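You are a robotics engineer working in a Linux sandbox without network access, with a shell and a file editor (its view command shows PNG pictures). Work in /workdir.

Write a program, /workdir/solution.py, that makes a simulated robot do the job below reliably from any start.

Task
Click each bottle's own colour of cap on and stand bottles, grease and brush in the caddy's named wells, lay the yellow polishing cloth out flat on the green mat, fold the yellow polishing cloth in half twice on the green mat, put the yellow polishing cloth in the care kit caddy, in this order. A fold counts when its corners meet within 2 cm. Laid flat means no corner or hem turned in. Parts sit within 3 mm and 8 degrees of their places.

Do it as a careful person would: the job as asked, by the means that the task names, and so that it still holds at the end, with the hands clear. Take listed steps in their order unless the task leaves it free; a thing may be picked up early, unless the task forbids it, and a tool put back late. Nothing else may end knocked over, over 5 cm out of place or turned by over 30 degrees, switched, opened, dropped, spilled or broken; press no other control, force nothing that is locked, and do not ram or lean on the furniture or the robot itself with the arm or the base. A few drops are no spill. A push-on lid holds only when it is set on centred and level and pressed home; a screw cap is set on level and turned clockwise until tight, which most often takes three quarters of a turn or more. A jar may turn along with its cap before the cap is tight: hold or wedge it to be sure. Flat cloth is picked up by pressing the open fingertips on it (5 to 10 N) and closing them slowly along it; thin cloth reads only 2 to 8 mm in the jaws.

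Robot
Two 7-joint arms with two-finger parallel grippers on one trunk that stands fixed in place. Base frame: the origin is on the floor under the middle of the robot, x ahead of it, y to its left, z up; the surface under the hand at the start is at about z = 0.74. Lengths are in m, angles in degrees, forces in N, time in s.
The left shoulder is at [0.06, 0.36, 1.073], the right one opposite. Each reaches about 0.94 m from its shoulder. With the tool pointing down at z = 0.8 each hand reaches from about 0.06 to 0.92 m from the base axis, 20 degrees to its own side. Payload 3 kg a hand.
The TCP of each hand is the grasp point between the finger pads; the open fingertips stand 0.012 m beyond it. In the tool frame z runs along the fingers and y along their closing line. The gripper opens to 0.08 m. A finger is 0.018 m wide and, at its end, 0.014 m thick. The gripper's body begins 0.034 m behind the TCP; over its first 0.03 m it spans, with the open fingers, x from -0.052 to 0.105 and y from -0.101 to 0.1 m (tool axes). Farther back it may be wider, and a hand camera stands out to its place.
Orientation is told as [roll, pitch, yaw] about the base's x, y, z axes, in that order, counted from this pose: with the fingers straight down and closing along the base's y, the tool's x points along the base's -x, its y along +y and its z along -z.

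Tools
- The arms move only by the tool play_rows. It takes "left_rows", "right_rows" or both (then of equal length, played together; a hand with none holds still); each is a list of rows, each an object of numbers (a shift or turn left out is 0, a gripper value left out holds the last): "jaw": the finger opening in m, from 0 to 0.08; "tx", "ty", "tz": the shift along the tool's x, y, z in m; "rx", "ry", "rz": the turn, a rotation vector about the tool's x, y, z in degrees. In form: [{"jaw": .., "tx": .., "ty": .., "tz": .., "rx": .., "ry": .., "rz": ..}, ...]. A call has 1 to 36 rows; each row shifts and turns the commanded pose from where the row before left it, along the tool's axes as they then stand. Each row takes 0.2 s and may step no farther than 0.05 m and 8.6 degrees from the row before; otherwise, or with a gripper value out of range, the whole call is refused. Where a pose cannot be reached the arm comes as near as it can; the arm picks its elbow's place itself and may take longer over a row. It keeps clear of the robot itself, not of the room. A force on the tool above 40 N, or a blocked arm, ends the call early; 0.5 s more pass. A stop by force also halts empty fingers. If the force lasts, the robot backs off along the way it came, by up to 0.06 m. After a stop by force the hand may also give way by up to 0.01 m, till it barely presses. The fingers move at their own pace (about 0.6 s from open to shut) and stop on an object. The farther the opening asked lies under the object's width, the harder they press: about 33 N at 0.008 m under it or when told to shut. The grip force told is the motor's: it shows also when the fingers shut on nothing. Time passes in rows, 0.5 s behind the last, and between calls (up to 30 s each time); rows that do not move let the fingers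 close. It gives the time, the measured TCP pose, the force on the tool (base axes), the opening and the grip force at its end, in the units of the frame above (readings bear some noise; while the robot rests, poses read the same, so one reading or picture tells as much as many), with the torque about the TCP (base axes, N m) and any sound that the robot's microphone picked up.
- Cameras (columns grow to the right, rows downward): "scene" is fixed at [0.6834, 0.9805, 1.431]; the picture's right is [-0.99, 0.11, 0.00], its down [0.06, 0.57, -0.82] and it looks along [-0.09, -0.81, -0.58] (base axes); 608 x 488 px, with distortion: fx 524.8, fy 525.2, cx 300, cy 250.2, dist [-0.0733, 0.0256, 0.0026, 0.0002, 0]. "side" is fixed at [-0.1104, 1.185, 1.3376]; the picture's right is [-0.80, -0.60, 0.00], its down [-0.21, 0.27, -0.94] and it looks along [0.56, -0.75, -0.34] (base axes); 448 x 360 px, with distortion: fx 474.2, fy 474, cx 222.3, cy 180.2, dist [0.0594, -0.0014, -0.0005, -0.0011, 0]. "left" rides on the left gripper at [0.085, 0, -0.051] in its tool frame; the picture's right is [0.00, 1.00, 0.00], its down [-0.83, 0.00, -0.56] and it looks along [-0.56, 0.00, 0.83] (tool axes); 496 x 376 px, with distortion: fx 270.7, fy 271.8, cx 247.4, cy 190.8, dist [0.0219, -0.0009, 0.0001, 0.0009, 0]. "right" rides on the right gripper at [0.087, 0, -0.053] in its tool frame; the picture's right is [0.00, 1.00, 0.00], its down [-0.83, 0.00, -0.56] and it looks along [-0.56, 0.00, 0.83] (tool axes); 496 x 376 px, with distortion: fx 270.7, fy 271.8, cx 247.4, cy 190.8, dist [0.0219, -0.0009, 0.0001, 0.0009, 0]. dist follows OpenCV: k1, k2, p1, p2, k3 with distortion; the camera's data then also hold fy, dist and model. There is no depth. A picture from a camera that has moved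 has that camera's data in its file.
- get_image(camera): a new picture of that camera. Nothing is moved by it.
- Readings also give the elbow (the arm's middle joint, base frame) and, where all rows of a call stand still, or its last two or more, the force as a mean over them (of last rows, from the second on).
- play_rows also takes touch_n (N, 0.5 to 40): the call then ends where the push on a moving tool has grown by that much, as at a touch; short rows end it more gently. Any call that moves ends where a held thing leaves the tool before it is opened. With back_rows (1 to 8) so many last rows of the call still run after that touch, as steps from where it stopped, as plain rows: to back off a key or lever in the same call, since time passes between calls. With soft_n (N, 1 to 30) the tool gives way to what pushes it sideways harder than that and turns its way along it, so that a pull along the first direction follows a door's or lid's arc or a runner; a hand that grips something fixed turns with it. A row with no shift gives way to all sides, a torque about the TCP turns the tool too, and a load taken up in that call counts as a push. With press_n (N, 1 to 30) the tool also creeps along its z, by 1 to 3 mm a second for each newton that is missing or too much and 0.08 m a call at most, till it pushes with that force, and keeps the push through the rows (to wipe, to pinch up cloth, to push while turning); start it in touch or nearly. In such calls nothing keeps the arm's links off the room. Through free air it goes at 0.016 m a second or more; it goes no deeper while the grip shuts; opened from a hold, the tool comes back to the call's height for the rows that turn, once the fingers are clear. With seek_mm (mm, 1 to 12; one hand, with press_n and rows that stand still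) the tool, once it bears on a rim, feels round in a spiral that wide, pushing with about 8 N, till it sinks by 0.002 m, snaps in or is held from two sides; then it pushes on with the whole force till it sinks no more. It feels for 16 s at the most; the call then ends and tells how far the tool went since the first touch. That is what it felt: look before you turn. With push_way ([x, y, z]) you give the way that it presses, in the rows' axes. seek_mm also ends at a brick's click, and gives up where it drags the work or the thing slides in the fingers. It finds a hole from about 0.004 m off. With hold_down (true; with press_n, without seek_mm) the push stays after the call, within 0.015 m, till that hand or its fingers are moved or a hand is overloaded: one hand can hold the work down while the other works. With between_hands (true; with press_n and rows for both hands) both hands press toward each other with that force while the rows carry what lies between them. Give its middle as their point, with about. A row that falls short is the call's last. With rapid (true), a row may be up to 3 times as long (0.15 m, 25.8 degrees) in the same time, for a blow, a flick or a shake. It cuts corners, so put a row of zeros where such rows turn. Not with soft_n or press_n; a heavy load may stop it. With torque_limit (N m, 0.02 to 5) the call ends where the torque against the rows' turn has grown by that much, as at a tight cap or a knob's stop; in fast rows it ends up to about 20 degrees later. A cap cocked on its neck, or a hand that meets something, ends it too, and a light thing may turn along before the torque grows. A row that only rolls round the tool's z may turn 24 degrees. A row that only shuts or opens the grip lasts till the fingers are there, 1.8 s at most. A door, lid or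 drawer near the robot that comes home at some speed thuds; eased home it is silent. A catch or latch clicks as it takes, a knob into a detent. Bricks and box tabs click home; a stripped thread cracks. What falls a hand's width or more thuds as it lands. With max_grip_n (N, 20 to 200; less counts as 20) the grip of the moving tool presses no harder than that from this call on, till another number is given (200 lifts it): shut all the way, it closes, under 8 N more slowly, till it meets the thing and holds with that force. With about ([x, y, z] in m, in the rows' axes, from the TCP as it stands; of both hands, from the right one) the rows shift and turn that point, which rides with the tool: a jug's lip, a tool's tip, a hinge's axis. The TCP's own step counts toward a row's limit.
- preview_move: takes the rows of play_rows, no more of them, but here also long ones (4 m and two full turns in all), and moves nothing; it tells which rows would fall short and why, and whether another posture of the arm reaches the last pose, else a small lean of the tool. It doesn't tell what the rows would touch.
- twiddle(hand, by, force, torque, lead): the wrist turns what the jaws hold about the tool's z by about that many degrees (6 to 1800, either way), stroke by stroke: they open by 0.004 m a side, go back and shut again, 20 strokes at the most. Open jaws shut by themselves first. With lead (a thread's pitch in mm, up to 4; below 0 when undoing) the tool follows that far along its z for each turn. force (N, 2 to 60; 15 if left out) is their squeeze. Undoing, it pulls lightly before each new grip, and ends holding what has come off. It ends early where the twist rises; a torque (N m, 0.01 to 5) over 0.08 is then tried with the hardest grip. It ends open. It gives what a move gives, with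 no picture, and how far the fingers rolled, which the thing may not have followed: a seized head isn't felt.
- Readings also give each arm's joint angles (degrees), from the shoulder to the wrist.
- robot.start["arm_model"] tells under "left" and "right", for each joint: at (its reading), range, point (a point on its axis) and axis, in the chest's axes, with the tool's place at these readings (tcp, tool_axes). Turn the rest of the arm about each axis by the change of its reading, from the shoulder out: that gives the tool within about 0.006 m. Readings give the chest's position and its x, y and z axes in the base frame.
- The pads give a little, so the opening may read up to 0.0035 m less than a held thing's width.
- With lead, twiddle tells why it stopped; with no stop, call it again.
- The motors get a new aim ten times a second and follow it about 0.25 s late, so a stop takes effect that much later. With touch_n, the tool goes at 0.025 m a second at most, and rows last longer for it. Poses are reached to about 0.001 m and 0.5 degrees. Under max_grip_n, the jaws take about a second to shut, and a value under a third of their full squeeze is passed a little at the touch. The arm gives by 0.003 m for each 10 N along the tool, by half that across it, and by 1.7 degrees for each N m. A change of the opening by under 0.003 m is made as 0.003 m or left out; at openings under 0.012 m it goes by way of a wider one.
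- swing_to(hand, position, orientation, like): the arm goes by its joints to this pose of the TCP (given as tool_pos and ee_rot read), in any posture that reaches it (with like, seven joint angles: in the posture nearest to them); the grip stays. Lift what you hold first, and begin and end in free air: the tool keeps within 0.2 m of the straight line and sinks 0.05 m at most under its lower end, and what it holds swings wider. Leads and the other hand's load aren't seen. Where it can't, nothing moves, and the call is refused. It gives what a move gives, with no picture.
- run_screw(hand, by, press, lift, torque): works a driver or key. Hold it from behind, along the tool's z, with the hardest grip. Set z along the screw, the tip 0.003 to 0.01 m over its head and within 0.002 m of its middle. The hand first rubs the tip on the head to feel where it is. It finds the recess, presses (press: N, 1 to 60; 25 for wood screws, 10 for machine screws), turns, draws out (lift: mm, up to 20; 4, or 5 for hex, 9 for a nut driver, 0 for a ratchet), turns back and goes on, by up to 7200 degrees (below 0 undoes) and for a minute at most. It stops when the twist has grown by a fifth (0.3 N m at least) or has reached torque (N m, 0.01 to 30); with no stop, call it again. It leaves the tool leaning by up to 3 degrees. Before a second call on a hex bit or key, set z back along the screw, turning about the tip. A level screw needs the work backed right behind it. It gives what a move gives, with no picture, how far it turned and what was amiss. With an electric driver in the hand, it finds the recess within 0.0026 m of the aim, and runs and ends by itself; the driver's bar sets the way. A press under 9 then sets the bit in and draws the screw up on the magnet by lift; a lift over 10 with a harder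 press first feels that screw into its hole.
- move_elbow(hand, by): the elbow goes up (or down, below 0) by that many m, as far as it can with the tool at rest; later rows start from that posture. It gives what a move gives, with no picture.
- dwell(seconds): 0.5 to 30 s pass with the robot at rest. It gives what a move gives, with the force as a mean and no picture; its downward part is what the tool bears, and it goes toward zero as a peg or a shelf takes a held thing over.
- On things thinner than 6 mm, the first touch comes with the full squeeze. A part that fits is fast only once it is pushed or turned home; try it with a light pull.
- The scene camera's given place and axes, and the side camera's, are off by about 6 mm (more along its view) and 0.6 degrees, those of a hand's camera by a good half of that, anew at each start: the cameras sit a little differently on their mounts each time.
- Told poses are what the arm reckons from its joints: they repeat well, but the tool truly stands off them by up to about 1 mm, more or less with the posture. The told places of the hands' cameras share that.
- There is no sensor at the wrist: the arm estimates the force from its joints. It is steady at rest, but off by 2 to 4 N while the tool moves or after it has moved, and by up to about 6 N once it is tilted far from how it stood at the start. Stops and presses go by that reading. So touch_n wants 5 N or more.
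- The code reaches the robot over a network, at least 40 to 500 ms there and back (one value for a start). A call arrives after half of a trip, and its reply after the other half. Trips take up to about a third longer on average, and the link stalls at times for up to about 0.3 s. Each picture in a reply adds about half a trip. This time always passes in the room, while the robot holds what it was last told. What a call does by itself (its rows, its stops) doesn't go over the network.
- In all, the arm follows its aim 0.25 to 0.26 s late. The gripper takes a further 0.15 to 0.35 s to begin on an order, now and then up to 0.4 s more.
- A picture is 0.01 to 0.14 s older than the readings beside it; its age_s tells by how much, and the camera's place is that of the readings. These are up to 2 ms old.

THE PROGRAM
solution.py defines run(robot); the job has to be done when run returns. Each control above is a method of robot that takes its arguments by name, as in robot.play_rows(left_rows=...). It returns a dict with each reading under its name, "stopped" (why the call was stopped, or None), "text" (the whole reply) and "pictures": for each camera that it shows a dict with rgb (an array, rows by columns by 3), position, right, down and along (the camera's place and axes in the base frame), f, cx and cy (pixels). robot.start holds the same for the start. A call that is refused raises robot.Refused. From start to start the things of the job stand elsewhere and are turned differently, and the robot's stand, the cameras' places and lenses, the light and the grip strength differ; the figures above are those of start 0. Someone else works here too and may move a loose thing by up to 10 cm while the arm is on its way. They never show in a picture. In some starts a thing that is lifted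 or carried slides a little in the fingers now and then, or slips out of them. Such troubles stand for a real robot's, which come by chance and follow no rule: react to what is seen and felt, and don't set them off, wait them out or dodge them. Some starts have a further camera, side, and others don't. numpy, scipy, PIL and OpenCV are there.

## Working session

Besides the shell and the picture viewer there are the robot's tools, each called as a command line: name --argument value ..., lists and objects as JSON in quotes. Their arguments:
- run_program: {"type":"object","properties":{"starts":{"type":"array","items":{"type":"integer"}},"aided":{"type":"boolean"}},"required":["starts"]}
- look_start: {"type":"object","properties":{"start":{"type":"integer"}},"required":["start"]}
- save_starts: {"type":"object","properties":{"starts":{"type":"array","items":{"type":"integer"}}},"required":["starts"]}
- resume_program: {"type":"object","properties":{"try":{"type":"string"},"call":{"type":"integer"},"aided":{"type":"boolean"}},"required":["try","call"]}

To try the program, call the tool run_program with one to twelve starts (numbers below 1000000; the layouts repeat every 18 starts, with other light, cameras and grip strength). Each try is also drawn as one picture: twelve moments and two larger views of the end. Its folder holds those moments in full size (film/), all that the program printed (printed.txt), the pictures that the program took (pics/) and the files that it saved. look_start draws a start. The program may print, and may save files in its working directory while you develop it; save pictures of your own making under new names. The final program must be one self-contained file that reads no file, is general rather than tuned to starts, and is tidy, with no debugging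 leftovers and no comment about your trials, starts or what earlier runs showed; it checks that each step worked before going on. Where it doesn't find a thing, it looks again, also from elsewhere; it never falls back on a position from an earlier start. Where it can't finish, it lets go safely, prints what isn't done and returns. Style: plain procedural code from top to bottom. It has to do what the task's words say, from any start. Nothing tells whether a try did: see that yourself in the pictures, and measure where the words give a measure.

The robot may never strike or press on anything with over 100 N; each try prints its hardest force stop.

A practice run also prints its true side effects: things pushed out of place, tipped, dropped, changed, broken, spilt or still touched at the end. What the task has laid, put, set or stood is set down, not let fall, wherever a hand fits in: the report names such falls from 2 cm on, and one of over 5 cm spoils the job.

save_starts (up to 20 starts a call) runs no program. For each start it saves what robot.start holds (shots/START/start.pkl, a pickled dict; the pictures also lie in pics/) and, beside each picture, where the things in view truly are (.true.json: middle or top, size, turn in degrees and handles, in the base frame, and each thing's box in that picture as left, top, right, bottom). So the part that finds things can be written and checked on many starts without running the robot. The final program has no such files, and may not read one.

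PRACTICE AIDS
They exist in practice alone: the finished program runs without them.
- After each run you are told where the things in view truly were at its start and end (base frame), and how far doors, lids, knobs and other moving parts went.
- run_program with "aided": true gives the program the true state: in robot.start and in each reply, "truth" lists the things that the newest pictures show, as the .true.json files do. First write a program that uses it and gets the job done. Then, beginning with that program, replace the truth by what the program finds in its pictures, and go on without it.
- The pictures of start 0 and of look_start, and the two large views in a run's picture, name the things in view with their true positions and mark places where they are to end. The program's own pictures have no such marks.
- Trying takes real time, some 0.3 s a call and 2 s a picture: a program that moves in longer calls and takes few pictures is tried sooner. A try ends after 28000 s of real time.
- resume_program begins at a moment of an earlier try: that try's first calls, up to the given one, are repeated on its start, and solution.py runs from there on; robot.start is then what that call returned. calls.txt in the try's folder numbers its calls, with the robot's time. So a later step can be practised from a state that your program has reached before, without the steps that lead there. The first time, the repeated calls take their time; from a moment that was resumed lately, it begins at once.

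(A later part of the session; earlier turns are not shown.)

```bash
cd /workdir && cat src/p3_parts.py src/p5_run.py src/dev.py
```

```text
# ---------------------------------------------------------------- looking about

def viewpoint(hand, target, span, yaws=range(-90, 91, 30), tilts=(-20, -10, 0, 10, 20, 30)):
    """The cost and the pose of a hand whose camera looks at a point from a span away; None if there is none."""
    options = []
    for turn, tilt in itertools.product(yaws, tilts):
        axes = tool_axes(tilted(target, bearing(hand, target) + turn, tilt))
        pose = tilted(target - axes @ (span * SIGHT_LINE + CAMERA_AT), bearing(hand, target) + turn, tilt)
        if can_reach(hand, pose) and distance(pose, shoulder(hand)) > 0.25 and room_gap(pose) > 0.03 and unhindered(hand, pose):
            options.append(((tilt - tilts[0]) / 20 + abs(turn) / 60 + 2 * distance(pose, shoulder(hand)), pose))
    return cheapest(options)


def look_at(target, span, hands=HANDS, **choices):
    """Takes a picture of a point with the hand that does it most easily."""
    options = [(option, hand) for hand in hands for option in [viewpoint(hand, target, span, **choices)] if option]
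    if not options:
        raise Trouble('no camera can be brought over that place')
    (_, pose), hand = min(options, key=lambda option: option[0][0])
    travel(hand, pose, CARRY_Z if hand in world['held'] else TRAVEL_Z, jaw=None if hand in world['held'] else 0.08)
    return look(hand)


def note_heaps(view):
    """Keeps a height map of the crumpled fabric on the bench."""
    free, *colours = from_above(view, world['heap_grid'], TABLE + 0.02, 'free', *world['heaps'])
    seen = (free > 0.5) & (np.linalg.norm(world['heap_grid'] - view['at'][:2], axis=2) < 1.2 * (view['at'][2] - TABLE))
    for heights, colour in zip(world['heaps'].values(), colours):
        mask = cv2.morphologyEx((colour > 0.5).astype(np.uint8), cv2.MORPH_CLOSE, disc(2))
        mask = cv2.morphologyEx(mask, cv2.MORPH_OPEN, disc(1))
        heights[seen] = np.minimum(0.012 * cv2.distanceTransform(mask, cv2.DIST_L2, 3), 0.065)[seen]


def note_things(view, wanted=None):
    """Takes in where a view shows the caddy and the loose parts. Gives the names of those seen."""
    seen = set()
    if view['camera'] in world['held']:
        view = hiding(view, skin(*held_part(view['camera'])), 8)
    found = find_caddy(view, view_middle(view), min(view['at'][2] - TABLE, 0.33))
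    if found:
        world['caddy'] = found[0]
        world['parts'].update({name: well_place(name) for name in world['stowed']})
        seen.add('caddy')
    for name in PARTS:
        gone = name in world['stowed'] or name in [held[0] for held in world['held'].values()]
        if not gone and not world['capped'].get(name.removesuffix(' cap') if name.endswith(' cap') else None):
            fit = find_part(view, name)
            if fit and (fit[0] > 0.7 or name == wanted or name not in world['parts']):
                world['parts'][name] = fit[1:]
                seen.add(name)
        if name in world['parts'] and (name in seen or name in world['stowed']):
            view = hiding(view, skin(name, *world['parts'][name]))
    return seen


def search(*names):
    """Looks over the bench, from more and more places, till the named things have all been seen."""
    missing = set(names)
    hands = [hand for hand in HANDS if hand in world['held']] or HANDS
    for count, (u, v, span) in enumerate(LOOKOUTS):
        try:
            view = look_at(bench_point(u, v), span, hands)
        except Trouble as trouble:
            print(f'Could not look at the bench from one place: {trouble}.')
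            continue
        note_heaps(view)
        missing -= note_things(view)
        if not missing and (count or len(names) == 1):
            return
    raise Trouble('could not find the ' + ' or the '.join(sorted(missing)))


def calibrate(hand):
    """Learns how a hand's camera sits on its mount by looking at the caddy's labels from several sides."""
    sightings = []
    for turn, span in ((0, 0.27), (-70, 0.2), (-150, 0.24), (70, 0.2)):
        target = at_height(caddy_points(world['caddy'], (0.0, -0.035)), CADDY_TOP)
        turns = [(turn + slack) * (1 if hand == 'left' else -1) for slack in (0, 20, -20)]
        if viewpoint(hand, target, span, turns, (0, 10)):
            view = look_at(target, span, [hand], yaws=turns, tilts=(0, 10))
            found = find_caddy(view, target)
            if found:
                world['caddy'] = found[0]
                sightings.append((view, found[1]))
    mount, error = fit_mount(sightings, world['caddy']) if len(sightings) > 2 else (None, np.inf)
    if error > 0.7:
        raise Trouble('the views of the caddy do not agree')
    mounts[hand] = mount


def clutter(*but):
    """Points on everything that stands on the bench, but for the named parts and heaps."""
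    local = make_grid(np.zeros(2), 0, *CADDY_SIZE / 2, 0.009).reshape(-1, 2)
    local = local[np.abs(local - TRAY).max(axis=1) > 0.083]
    points = [np.column_stack([caddy_points(world['caddy'], local), np.full(len(local), CADDY_TOP)])]
    points += [skin(name, *place) for name, place in world['parts'].items() if name not in but]
    points += [np.dstack([world['heap_grid'], TABLE + heights])[heights > 0]
               for colour, heights in world['heaps'].items() if colour not in but]
    return np.concatenate(points)


# ---------------------------------------------------------------- handling the parts

def well_place(name):
    return at_height(caddy_points(world['caddy'], WELLS[name]), CADDY_FLOOR), world['caddy'][2] + 90


def seat_place(bottle):
    return world['parts'][bottle][0] + [0, 0, PARTS[bottle]['seat']], 0.0


def grip_height(name):
    """How far above its foot a part is gripped: a capped bottle by its cap, an open one under its shoulder."""
    if 'seat' in PARTS[name] and not world['capped'].get(name):
        return part_height(name) - 0.028
    return 0.0345 if name in ('brush', 'grease') else part_height(name) - 0.003


def grip_width(name):
    return 2 * (CAP_RADIUS if world['capped'].get(name) else PARTS[name]['sections'][0][1][0][1])


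def pose_for(hand, name, place, slack, tilts=(0,), but=()):
    """The cost and the pose of a hand that holds a part at a place, with some slack in its jaws; or None."""
    foot, yaw = place
    yaws = (yaw, yaw + 180) if name == 'brush' else world['mat_yaw'] + np.arange(0, 360, 10)
    heights = [world['held'][hand][1]] if hand in world['held'] else grip_height(name) + np.array([0.0, 0.0045])
    points, own = clutter(name, *but), skin(name, foot, yaw)
    return cheapest((cost + rank, pose) for rank, height in enumerate(heights)
                    for cost, pose in poses_at(hand, foot + [0, 0, height], yaws, grip_width(name) + slack, points, tilts, own))


def held_part(hand):
    """The name, foot and yaw of the part in a hand."""
    name, height = world['held'][hand][:2]
    return name, measured(hand)[0] - [0, 0, height], aims[hand][3]


def hover(hand, pose):
    travel(hand, make_pose(at_height(pose, CARRY_Z if hand in world['held'] else TRAVEL_Z - 0.02), pose[3], pose[4:]),
           CARRY_Z if hand in world['held'] else TRAVEL_Z, jaw=None if hand in world['held'] else 0.06)


def aim_at(hand, wanted, plan):
    """Hovers over a planned pose and looks again, till the plan stands. Gives the pose and the last view."""
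    for _ in range(4):
        option = plan()
        if option is None:
            raise Trouble(f'the {hand} hand has no way to the {wanted}')
        hover(hand, option[1])
        view = look(hand)
        note_heaps(hiding(view, skin(*held_part(hand)), 8) if hand in world['held'] else view)
        check_hold(hand)
        if wanted not in note_things(view, wanted):
            search(wanted)
            continue
        option = plan()
        if option and distance(option[1], aims[hand]) < 0.02 and abs(option[1][3] - aims[hand][3]) < 25:
            return option[1], view
    raise Trouble(f'the {wanted} is not where it was seen')


def check_hold(hand):
    if hand in world['held'] and abs(width(hand) - world['held'][hand][2]) > 0.004:
        raise Trouble(f"the {world['held'][hand][0]} has slipped")


def come_over(hand, pose, clear):
    move(hand, make_pose(at_height(pose, aims[hand][2]), pose[3], pose[4:]), shifted(pose, dz=clear), step=0.025)


def lower(hand, pose, clear, beyond, force=5):
    """Goes down to some way above a pose, then on past it till something is touched. Gives how far above it that was."""
    come_over(hand, pose, clear)
    move(hand, shifted(pose, dz=-beyond), step=0.004, touch_n=force)
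    return measured(hand)[0][2] - pose[2]


def pick(hand, name, tilts=(0,)):
    pose, _ = aim_at(hand, name, lambda: pose_for(hand, name, world['parts'][name], 0.016, tilts))
    foot = world['parts'][name][0]
    set_jaws([hand], grip_width(name) + 0.016)
    if lower(hand, pose, part_height(name) - grip_height(name) + TIP + 0.006, 0.0, 7) > 0.003:
        raise Trouble(f'the fingers met something over the {name}')
    set_jaws([hand], 0.0, max_grip_n=40)
    if abs(width(hand) - grip_width(name)) > 0.004:
        raise Trouble(f'the {name} is not in the fingers')
    world['held'][hand] = name, measured(hand)[0][2] - foot[2], width(hand), pose[4:] @ heading(pose[3])
    del world['parts'][name]
    move(hand, shifted(pose, dz=0.03), step=0.015)
    check_hold(hand)


def let_go(hand):
    """Opens the fingers a little and draws the hand straight up."""
    name, foot, yaw = held_part(hand)
    set_jaws([hand], min(width(hand) + 0.012, 0.08))
    del world['held'][hand]
    world['parts'][name] = foot, yaw
    move(hand, shifted(aims[hand], dz=0.03), lifted(hand, shifted(aims[hand], dz=0.03), TRAVEL_Z), step=0.025)


def free_spot(hand, name, tilt, for_hands):
    """A pose in which to set a part down with room round it, where the given hands can take it again."""
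    spots = make_grid(bench_point(-0.18, -0.09), world['mat_yaw'], 0.2, 0.18, 0.02).reshape(-1, 2)
    points = clutter(name)
    room = np.array([np.linalg.norm(points[:, :2] - spot, axis=1).min() for spot in spots])
    far = np.array([max(distance(spot, shoulder(other)) for other in for_hands) for spot in spots])
    for spot in spots[np.argsort(3 * np.maximum(far - 0.76, 0) + 0.05 * far - np.minimum(room, 0.09))]:
        level = all(floor_at(spot + 0.025 * heading(angle)) == floor_at(spot) != CADDY_FLOOR for angle in range(0, 360, 45))
        option = level and pose_for(hand, name, (at_height(spot, floor_at(spot)), bearing(hand, spot)), 0.016, (tilt,))
        if option:
            return option[1]
    raise Trouble(f'there is no room for the {name}')


def set_down(hand, for_hands):
    name, _, _, tilt = world['held'][hand]
    pose = free_spot(hand, name, tilt, for_hands)
    hover(hand, pose)
    check_hold(hand)
    lower(hand, pose, 0.02, 0.008)
    let_go(hand)


def hand_for(name, place, but=()):
    """The hand that can take a part to a place. Moves it, or a bottle in its way, if neither can as things stand."""
    for _ in range(4):
        takes = {hand: pose_for(hand, name, world['parts'][name], 0.016) for hand in HANDS}
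        puts = {hand: pose_for(hand, name, place(), 0.012, but=but) for hand in HANDS}
        costs = {hand: takes[hand][0] + puts[hand][0] for hand in HANDS if takes[hand] and puts[hand]}
        if costs:
            return min(costs, key=costs.get)
        foot = world['parts'][name][0]
        near = [bottle for bottle in BOTTLES if bottle != name and bottle not in world['stowed']
                and distance(world['parts'][bottle][0], foot) < 0.1]
        if but and any(takes.values()):
            shift(but[0], [hand for hand in HANDS if takes[hand]][:1])
        elif near and not any(takes.values()):
            shift(min(near, key=lambda bottle: distance(world['parts'][bottle][0], foot)), ['left'])
        else:
            shift(name, [hand for hand in HANDS if puts[hand]][:1] or HANDS)
    raise Trouble(f'no hand can take the {name} to its place')


def shift(name, for_hands):
    """Moves a part to a free spot within easy reach of the given hands."""
    tilts = (0, 10, -10, 20, -20, -30)
    takes = {hand: pose_for(hand, name, world['parts'][name], 0.016, tilts) for hand in HANDS}
    costs = {hand: takes[hand][0] + 2 * (hand not in for_hands) for hand in HANDS if takes[hand]}
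    if not costs:
        raise Trouble(f'no hand can get at the {name}')
    hand = min(costs, key=costs.get)
    pick(hand, name, tilts)
    set_down(hand, for_hands)


def click_cap(bottle):
    cap = bottle + ' cap'
    hand = hand_for(cap, lambda: seat_place(bottle), [bottle])
    pick(hand, cap)
    pose, _ = aim_at(hand, bottle, lambda: pose_for(hand, cap, seat_place(bottle), 0.012, but=[bottle]))
    above = lower(hand, pose, 0.025, 0.004)
    if above > 0.006:
        raise Trouble(f'the {cap} stopped on the nozzle')
    if 'snap' not in readings['text']:
        move(hand, shifted(pose, dz=-0.01), step=0.002, touch_n=18)
    if 'snap' not in readings['text']:
        raise Trouble(f'the {cap} did not click')
    let_go(hand)
    world['capped'][bottle] = True
    del world['parts'][cap]


def into_well(hand, name):
    """Lowers the held part into its well, feeling for it if the part meets the rim. Tells whether it is in."""
    depth = CADDY_TOP - CADDY_FLOOR
    pose, _ = aim_at(hand, 'caddy', lambda: pose_for(hand, name, well_place(name), 0.012))
    come_over(hand, pose, depth + (0.05 if name in ('brush', 'grease') else 0.02))
    note_things(look(hand))
    check_hold(hand)
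    foot, yaw = well_place(name)
    pose = make_pose(at_height(foot, pose[2]), pose[3] + (name == 'brush') * wrap(yaw - pose[3], 180))
    come_over(hand, pose, depth + 0.008)
    if move(hand, shifted(pose, dz=depth - 0.005), step=0.0015, touch_n=5):
        call('play_rows', **{hand + '_rows': [{}] * 3}, press_n=7, seek_mm=4)
        aims[hand] = measured_pose(hand)
    move(hand, make_pose(at_height(aims[hand], pose[2] - 0.004), pose[3]), step=0.004, touch_n=6)
    return measured(hand)[0][2] < pose[2] + 0.006


def stand_in_well(name):
    hand = hand_for(name, lambda: well_place(name))
    pick(hand, name)
    if not any(into_well(hand, name) for _ in range(3)):
        raise Trouble(f'the {name} does not go into its well')
    let_go(hand)
    world['stowed'].add(name)
    view = look(hand)
    note_things(view)
    score, foot, _ = fit_part(view, name, *well_place(name))
    if score < 0.45 or distance(foot, well_place(name)[0]) > 0.004:
        world['stowed'].remove(name)
        raise Trouble(f'the {name} does not stand in its well')


def recover():
    """After a mishap: sets down what is held, and brings the empty hands up."""
    aims.update({hand: measured_pose(hand) for hand in HANDS})
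    put_cloth_down()
    for hand in HANDS:
        if hand in world['held']:
            set_jaws([hand], 0.0)
        if hand in world['held'] and width(hand) > 0.008:
            world['held'][hand] = (*world['held'][hand][:2], width(hand), world['held'][hand][3])
            set_down(hand, [hand])
        world['held'].pop(hand, None)
        if aims[hand][2] < TRAVEL_Z - 0.03:
            set_jaws([hand], min(width(hand) + 0.015, 0.08))
            move(hand, lifted(hand, aims[hand], TRAVEL_Z), step=0.02)


# ---------------------------------------------------------------- the job

def find_bench():
    views = [prepared(picture, camera) for camera, picture in robot.start['pictures'].items()]
    for hand in (None, *HANDS):
        if hand:
            inward = 0.12 * heading(bearing(hand, aims[hand]))
            move(hand, shifted(aims[hand], *-inward, 0.05))
            views = [look(camera) for camera in robot.start['pictures']]
        mat = find_mat(views)
        if mat:
            world['mat'], world['mat_yaw'] = mat
            world['wall'] = find_wall(views)
            if world['wall']:
                world['heap_grid'] = make_grid(bench_point(-0.1, -0.15), world['mat_yaw'], 0.5, 0.36, 0.01)
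                world['heaps'] = {colour: np.zeros(world['heap_grid'].shape[:2]) for colour in ('orange', 'yellow')}
                return
    raise Trouble('the mat and the bench are not to be seen')


def loose_parts():
    return [name for name in PARTS if name not in world['stowed'] and not (name.endswith(' cap') and world['capped'].get(name[:-4]))]


def persist(step, *arguments):
    """Does a step; after a mishap it makes things safe, looks again and tries anew."""
    for attempt in range(TRIES):
        try:
            if attempt:
                recover()
                if loose_parts():
                    search('caddy', *loose_parts())
            return step(*arguments)
        except Trouble as trouble:
            print(f'Trying again: {trouble}.')
    raise Trouble('it failed five times')


def run(the_robot):
    global robot
    robot = the_robot
    readings.update(robot.start)
    aims.update({hand: measured_pose(hand) for hand in HANDS})
    mounts.clear()
    world.update(shoulders={hand: np.array(robot.start['arm_model'][hand]['point'][0]) for hand in HANDS},
                 parts={}, held={}, pinched=set(), leading=[], spines=[], capped={}, stowed=set())
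    find_bench()
    persist(search, 'caddy', *PARTS)
    for hand in HANDS:
        persist(calibrate, hand)
    for bottle in BOTTLES:
        persist(click_cap, bottle)
    for name in WELLS:
        persist(stand_in_well, name)
    pack_cloth()


def pack_cloth():
    find_mat_closely()
    world['cloth'] = bench_point(*CLOTH_LOOKOUTS[0])[:2]
    persist(spread_cloth)
    persist(fold, 1)
    persist(turn_strip)
    persist(fold, 2)
    persist(stow_cloth)
    see_cloth(0.3)


# ---- development only
import sys, pickle, time, traceback, functools
LOG=[]; CALLS=[]; TRUTH=[]; DEPTH=[0]
_call=call
def call(control, **a):
    r=_call(control, **a)
    if r.get('truth'): TRUTH[:]=r['truth']
    if control=='get_image':
        p=dict(r['pictures'][a['camera']]); p['rgb']=cv2.imencode('.png',p['rgb'])[1]
        LOG.append(dict(cam=a['camera'],pic=p,truth=r.get('truth'),S={k:v for k,v in readings.items() if k not in('pictures','text','truth')},
                        world=pickle.dumps({k:v for k,v in world.items() if k!='heap_grid'}),mounts=dict(mounts),aims=dict(aims),by=[f.name for f in traceback.extract_stack()[-7:-2]]))
    else:
        CALLS.append(dict(control=control,a={k:(v if not k.endswith('_rows') else len(v)) for k,v in a.items()},S={k:v for k,v in readings.items() if k not in('pictures','truth','arm_model')},aims=dict(aims),by=[f.name for f in traceback.extract_stack()[-7:-1]],n=len(LOG)))
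        extra=[l[:150] for l in r['text'].split('\n') if not l.startswith(('stops so far','hardest press','left_','right_','chest','t:','left joints','right joints')) and 'as much as was asked' not in l]
        if extra: print('  '*DEPTH[0]+'!',r['t'],extra)
    return r
def short(x):
    if isinstance(x,np.ndarray): return str(np.round(x,4).tolist()) if x.size<13 else 'arr'
    if isinstance(x,dict): return ('cloth(%.4f,%s,%s)'%(x['area'],x['whole'],[(np.round(bench_coords(c['at']),3).tolist(),round(c['quality'],2)) for c in x['corners']]) if 'outline' in x else 'corner(%s,%.2f)'%(np.round(bench_coords(x['at']),3).tolist(),x['quality']) if 'quality' in x else '{'+','.join(f'{k}:{short(v)}' for k,v in x.items())+'}' if len(x)<8 else 'dict')
    if isinstance(x,(tuple,list,set)): return '('+','.join(short(v) for v in list(x)[:8])+')'
    if isinstance(x,(float,np.floating)): return '%.4f'%x
    return 'fn' if callable(x) else str(x)
def traced(name):
    f=globals()[name]
    def g(*a,**k):
        print('  '*DEPTH[0]+name,short(a),'t',readings.get('t'),'#%d'%len(LOG)); DEPTH[0]+=1
        try: r=f(*a,**k)
        finally: DEPTH[0]-=1
        if r is not None: print('  '*DEPTH[0]+' ->',short(r))
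        return r
    globals()[name]=g
def traced1(name):
    f=globals()[name]
    def g(*a,**k):
        r=f(*a,**k); print('  '*DEPTH[0]+name,short(a),'->',short(r),'t',readings.get('t'),'#%d'%len(LOG)); return r
    globals()[name]=g
def traced0(name):
    f=globals()[name]
    def g(*a,**k):
        print('  '*DEPTH[0]+'C|',name); DEPTH[0]+=1
        try: return f(*a,**k)
        finally: DEPTH[0]-=1
    globals()[name]=g
for n in 'search calibrate pick shift set_down click_cap stand_in_well into_well recover'.split(): traced(n)
for n in 'lower note_things'.split(): traced1(n)
for n in 'take_one_corner take_second_corner take_both_corners fold turn_strip stow_cloth'.split(): traced0(n)
def bc(p): return np.round([*bench_coords(p),p[2]-MAT_TOP],3).tolist()
def true_cloth():
    t=[t for t in TRUTH if t['name']=='yellow polishing cloth']
    return (np.array(t[0]['own_corners']),t[0]['lies_open']) if t else (None,None)
def say(*a): print('  '*DEPTH[0]+'C|',*a)
_see=see_cloth
def see_cloth(*a):
    cl=_see(*a); C,o=true_cloth()
    if C is not None:
        ids=lambda p:min((round(distance(p,c)*1000),k) for k,c in enumerate(C))
        r=rectangle(cl['outline'])
        say('see #%d t%.0f open %.2f area %.2f box %.3fx%.3f'%(len(LOG)-1,readings['t'],o,cl['area']/SIDE**2,r[2],r[3]),'gaps',[round(1000*float(np.linalg.norm(a-b))) for a,b in itertools.combinations(C,2)],
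            'corners',' '.join('q%.2f:%s'%(c['quality'],'%d@%d'%ids(c['at'])[::-1] if ids(c['at'])[0]<20 else '-') for c in cl['corners'] if c['quality']>0.1 or ids(c['at'])[0]<10))
    return cl
_see0=_see
def held(tag):
    look('scene'); C,o=true_cloth()
    if C is not None: say(tag,'#%d'%(len(LOG)-1),*['%s w%.1f %s'%(h[0],1000*width(h),' '.join('c%d%s'%(k,(1000*(c-measured(h)[0])@measured(h)[1]).round().astype(int).tolist()) for k,c in enumerate(C) if np.linalg.norm(c-measured(h)[0])<0.06)) for h in sorted(world['pinched'])])
_pinch=pinch
def pinch(*a,**k):
    try: return _pinch(*a,**k)
    finally: held('pinch')
_hang=hang_taut
def hang_taut(*a):
    s0=sweep_of(aims)['span']; s=_hang(*a); held('taut %.3f -> %.3f base %s way %.0f line %.0f L%s R%s'%(s0,s['span']+0.01,bench_coords(s['base']).round(3),s['way']-world['mat_yaw'],s['line']-world['mat_yaw'],s['left'],s['right'])); return s
_low=lower_corner
def lower_corner(hand,near,outward,way):
    p=_low(hand,near,outward,way); C,_=true_cloth(); ax=np.array([way,outward])
    if C is not None: say('lower',hand,'#%d'%(len(LOG)-1),'shift',(1000*ax@(p-near)).round(),'true-seen',[(1000*np.r_[ax@(c[:2]-p),c[2]-MAT_TOP]).round().tolist() for c in C if distance(c,p)<0.04 and c[2]<MAT_TOP+0.028])
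    return p
_fold=lay_over
def lay_over(sweep,layers):
    _fold(sweep,layers); look('scene'); C,_=true_cloth(); ax=np.array([heading(world['spines'][-1]),heading(world['spines'][-1]+90)])
    if C is not None: say('folded #%d'%(len(LOG)-1),[(1000*np.r_[ax@(c[:2]-world['cloth'])+[SIDE/4,0],c[2]-MAT_TOP]).round().astype(int).tolist() for c in C],'gaps',[round(1000*float(np.linalg.norm(a-b))) for a,b in itertools.combinations(C,2)])
def report(tag,cam='scene'):
    look(cam); C,_=true_cloth(); ax=np.array([heading(world['spines'][-1]),heading(world['spines'][-1]+90)])
    if C is not None: say(tag,'#%d'%(len(LOG)-1),[(1000*np.r_[ax@(c[:2]-C[0,:2]),c[2]-MAT_TOP]).round().astype(int).tolist() for c in C],'gaps',[round(1000*float(np.linalg.norm(a-b))) for a,b in itertools.combinations(C,2)])
_again=corner_again
def corner_again(view,corner,eye):
    p=_again(view,corner,eye); C,_=true_cloth(); ax=np.array([corner['inward'],heading(angle_of(corner['inward'])+90)])
    if C is not None: say('again',view['camera'],'#%d'%(len(LOG)-1),'moved',(1000*ax@(p-corner['at'])).round(),'true',[(1000*np.r_[ax@(c[:2]-p),c[2]-MAT_TOP]).round().tolist() for c in C if distance(c,p)<0.03])
    return p
_stow=stow_cloth
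def stow_cloth(*a):
    _stow(*a); report('stowed')
def resumed(r):
    global robot
    robot=r; st=pickle.loads(STATE); readings.update(st['S']); readings.update(r.start); world.update(st['world']); world['pinched']=set(world['pinched']); world.setdefault('leading',[]); world.setdefault('spines',[]); mounts.update(st['mounts'])
    world['heap_grid']=make_grid(bench_point(-0.1,-0.15),world['mat_yaw'],0.5,0.36,0.01)
    aims.update({h:measured_pose(h) for h in HANDS})
    for h in HANDS:
        if h not in mounts: calibrate(h)
    exec(RESUME)
STATE=None; SPREAD_TRIES=10
_run=run
def run(r):
    out=sys.stdout; sys.stdout=open('out.txt','w',buffering=1)
    try: (resumed if STATE else _run)(r)
    except Exception: traceback.print_exc(file=sys.stdout); print(traceback.format_exc()[-300:],file=out)
    finally: print(mounts); pickle.dump(LOG,open('log.pkl','wb')); pickle.dump(CALLS,open('calls.pkl','wb'))
TRIES=3
```

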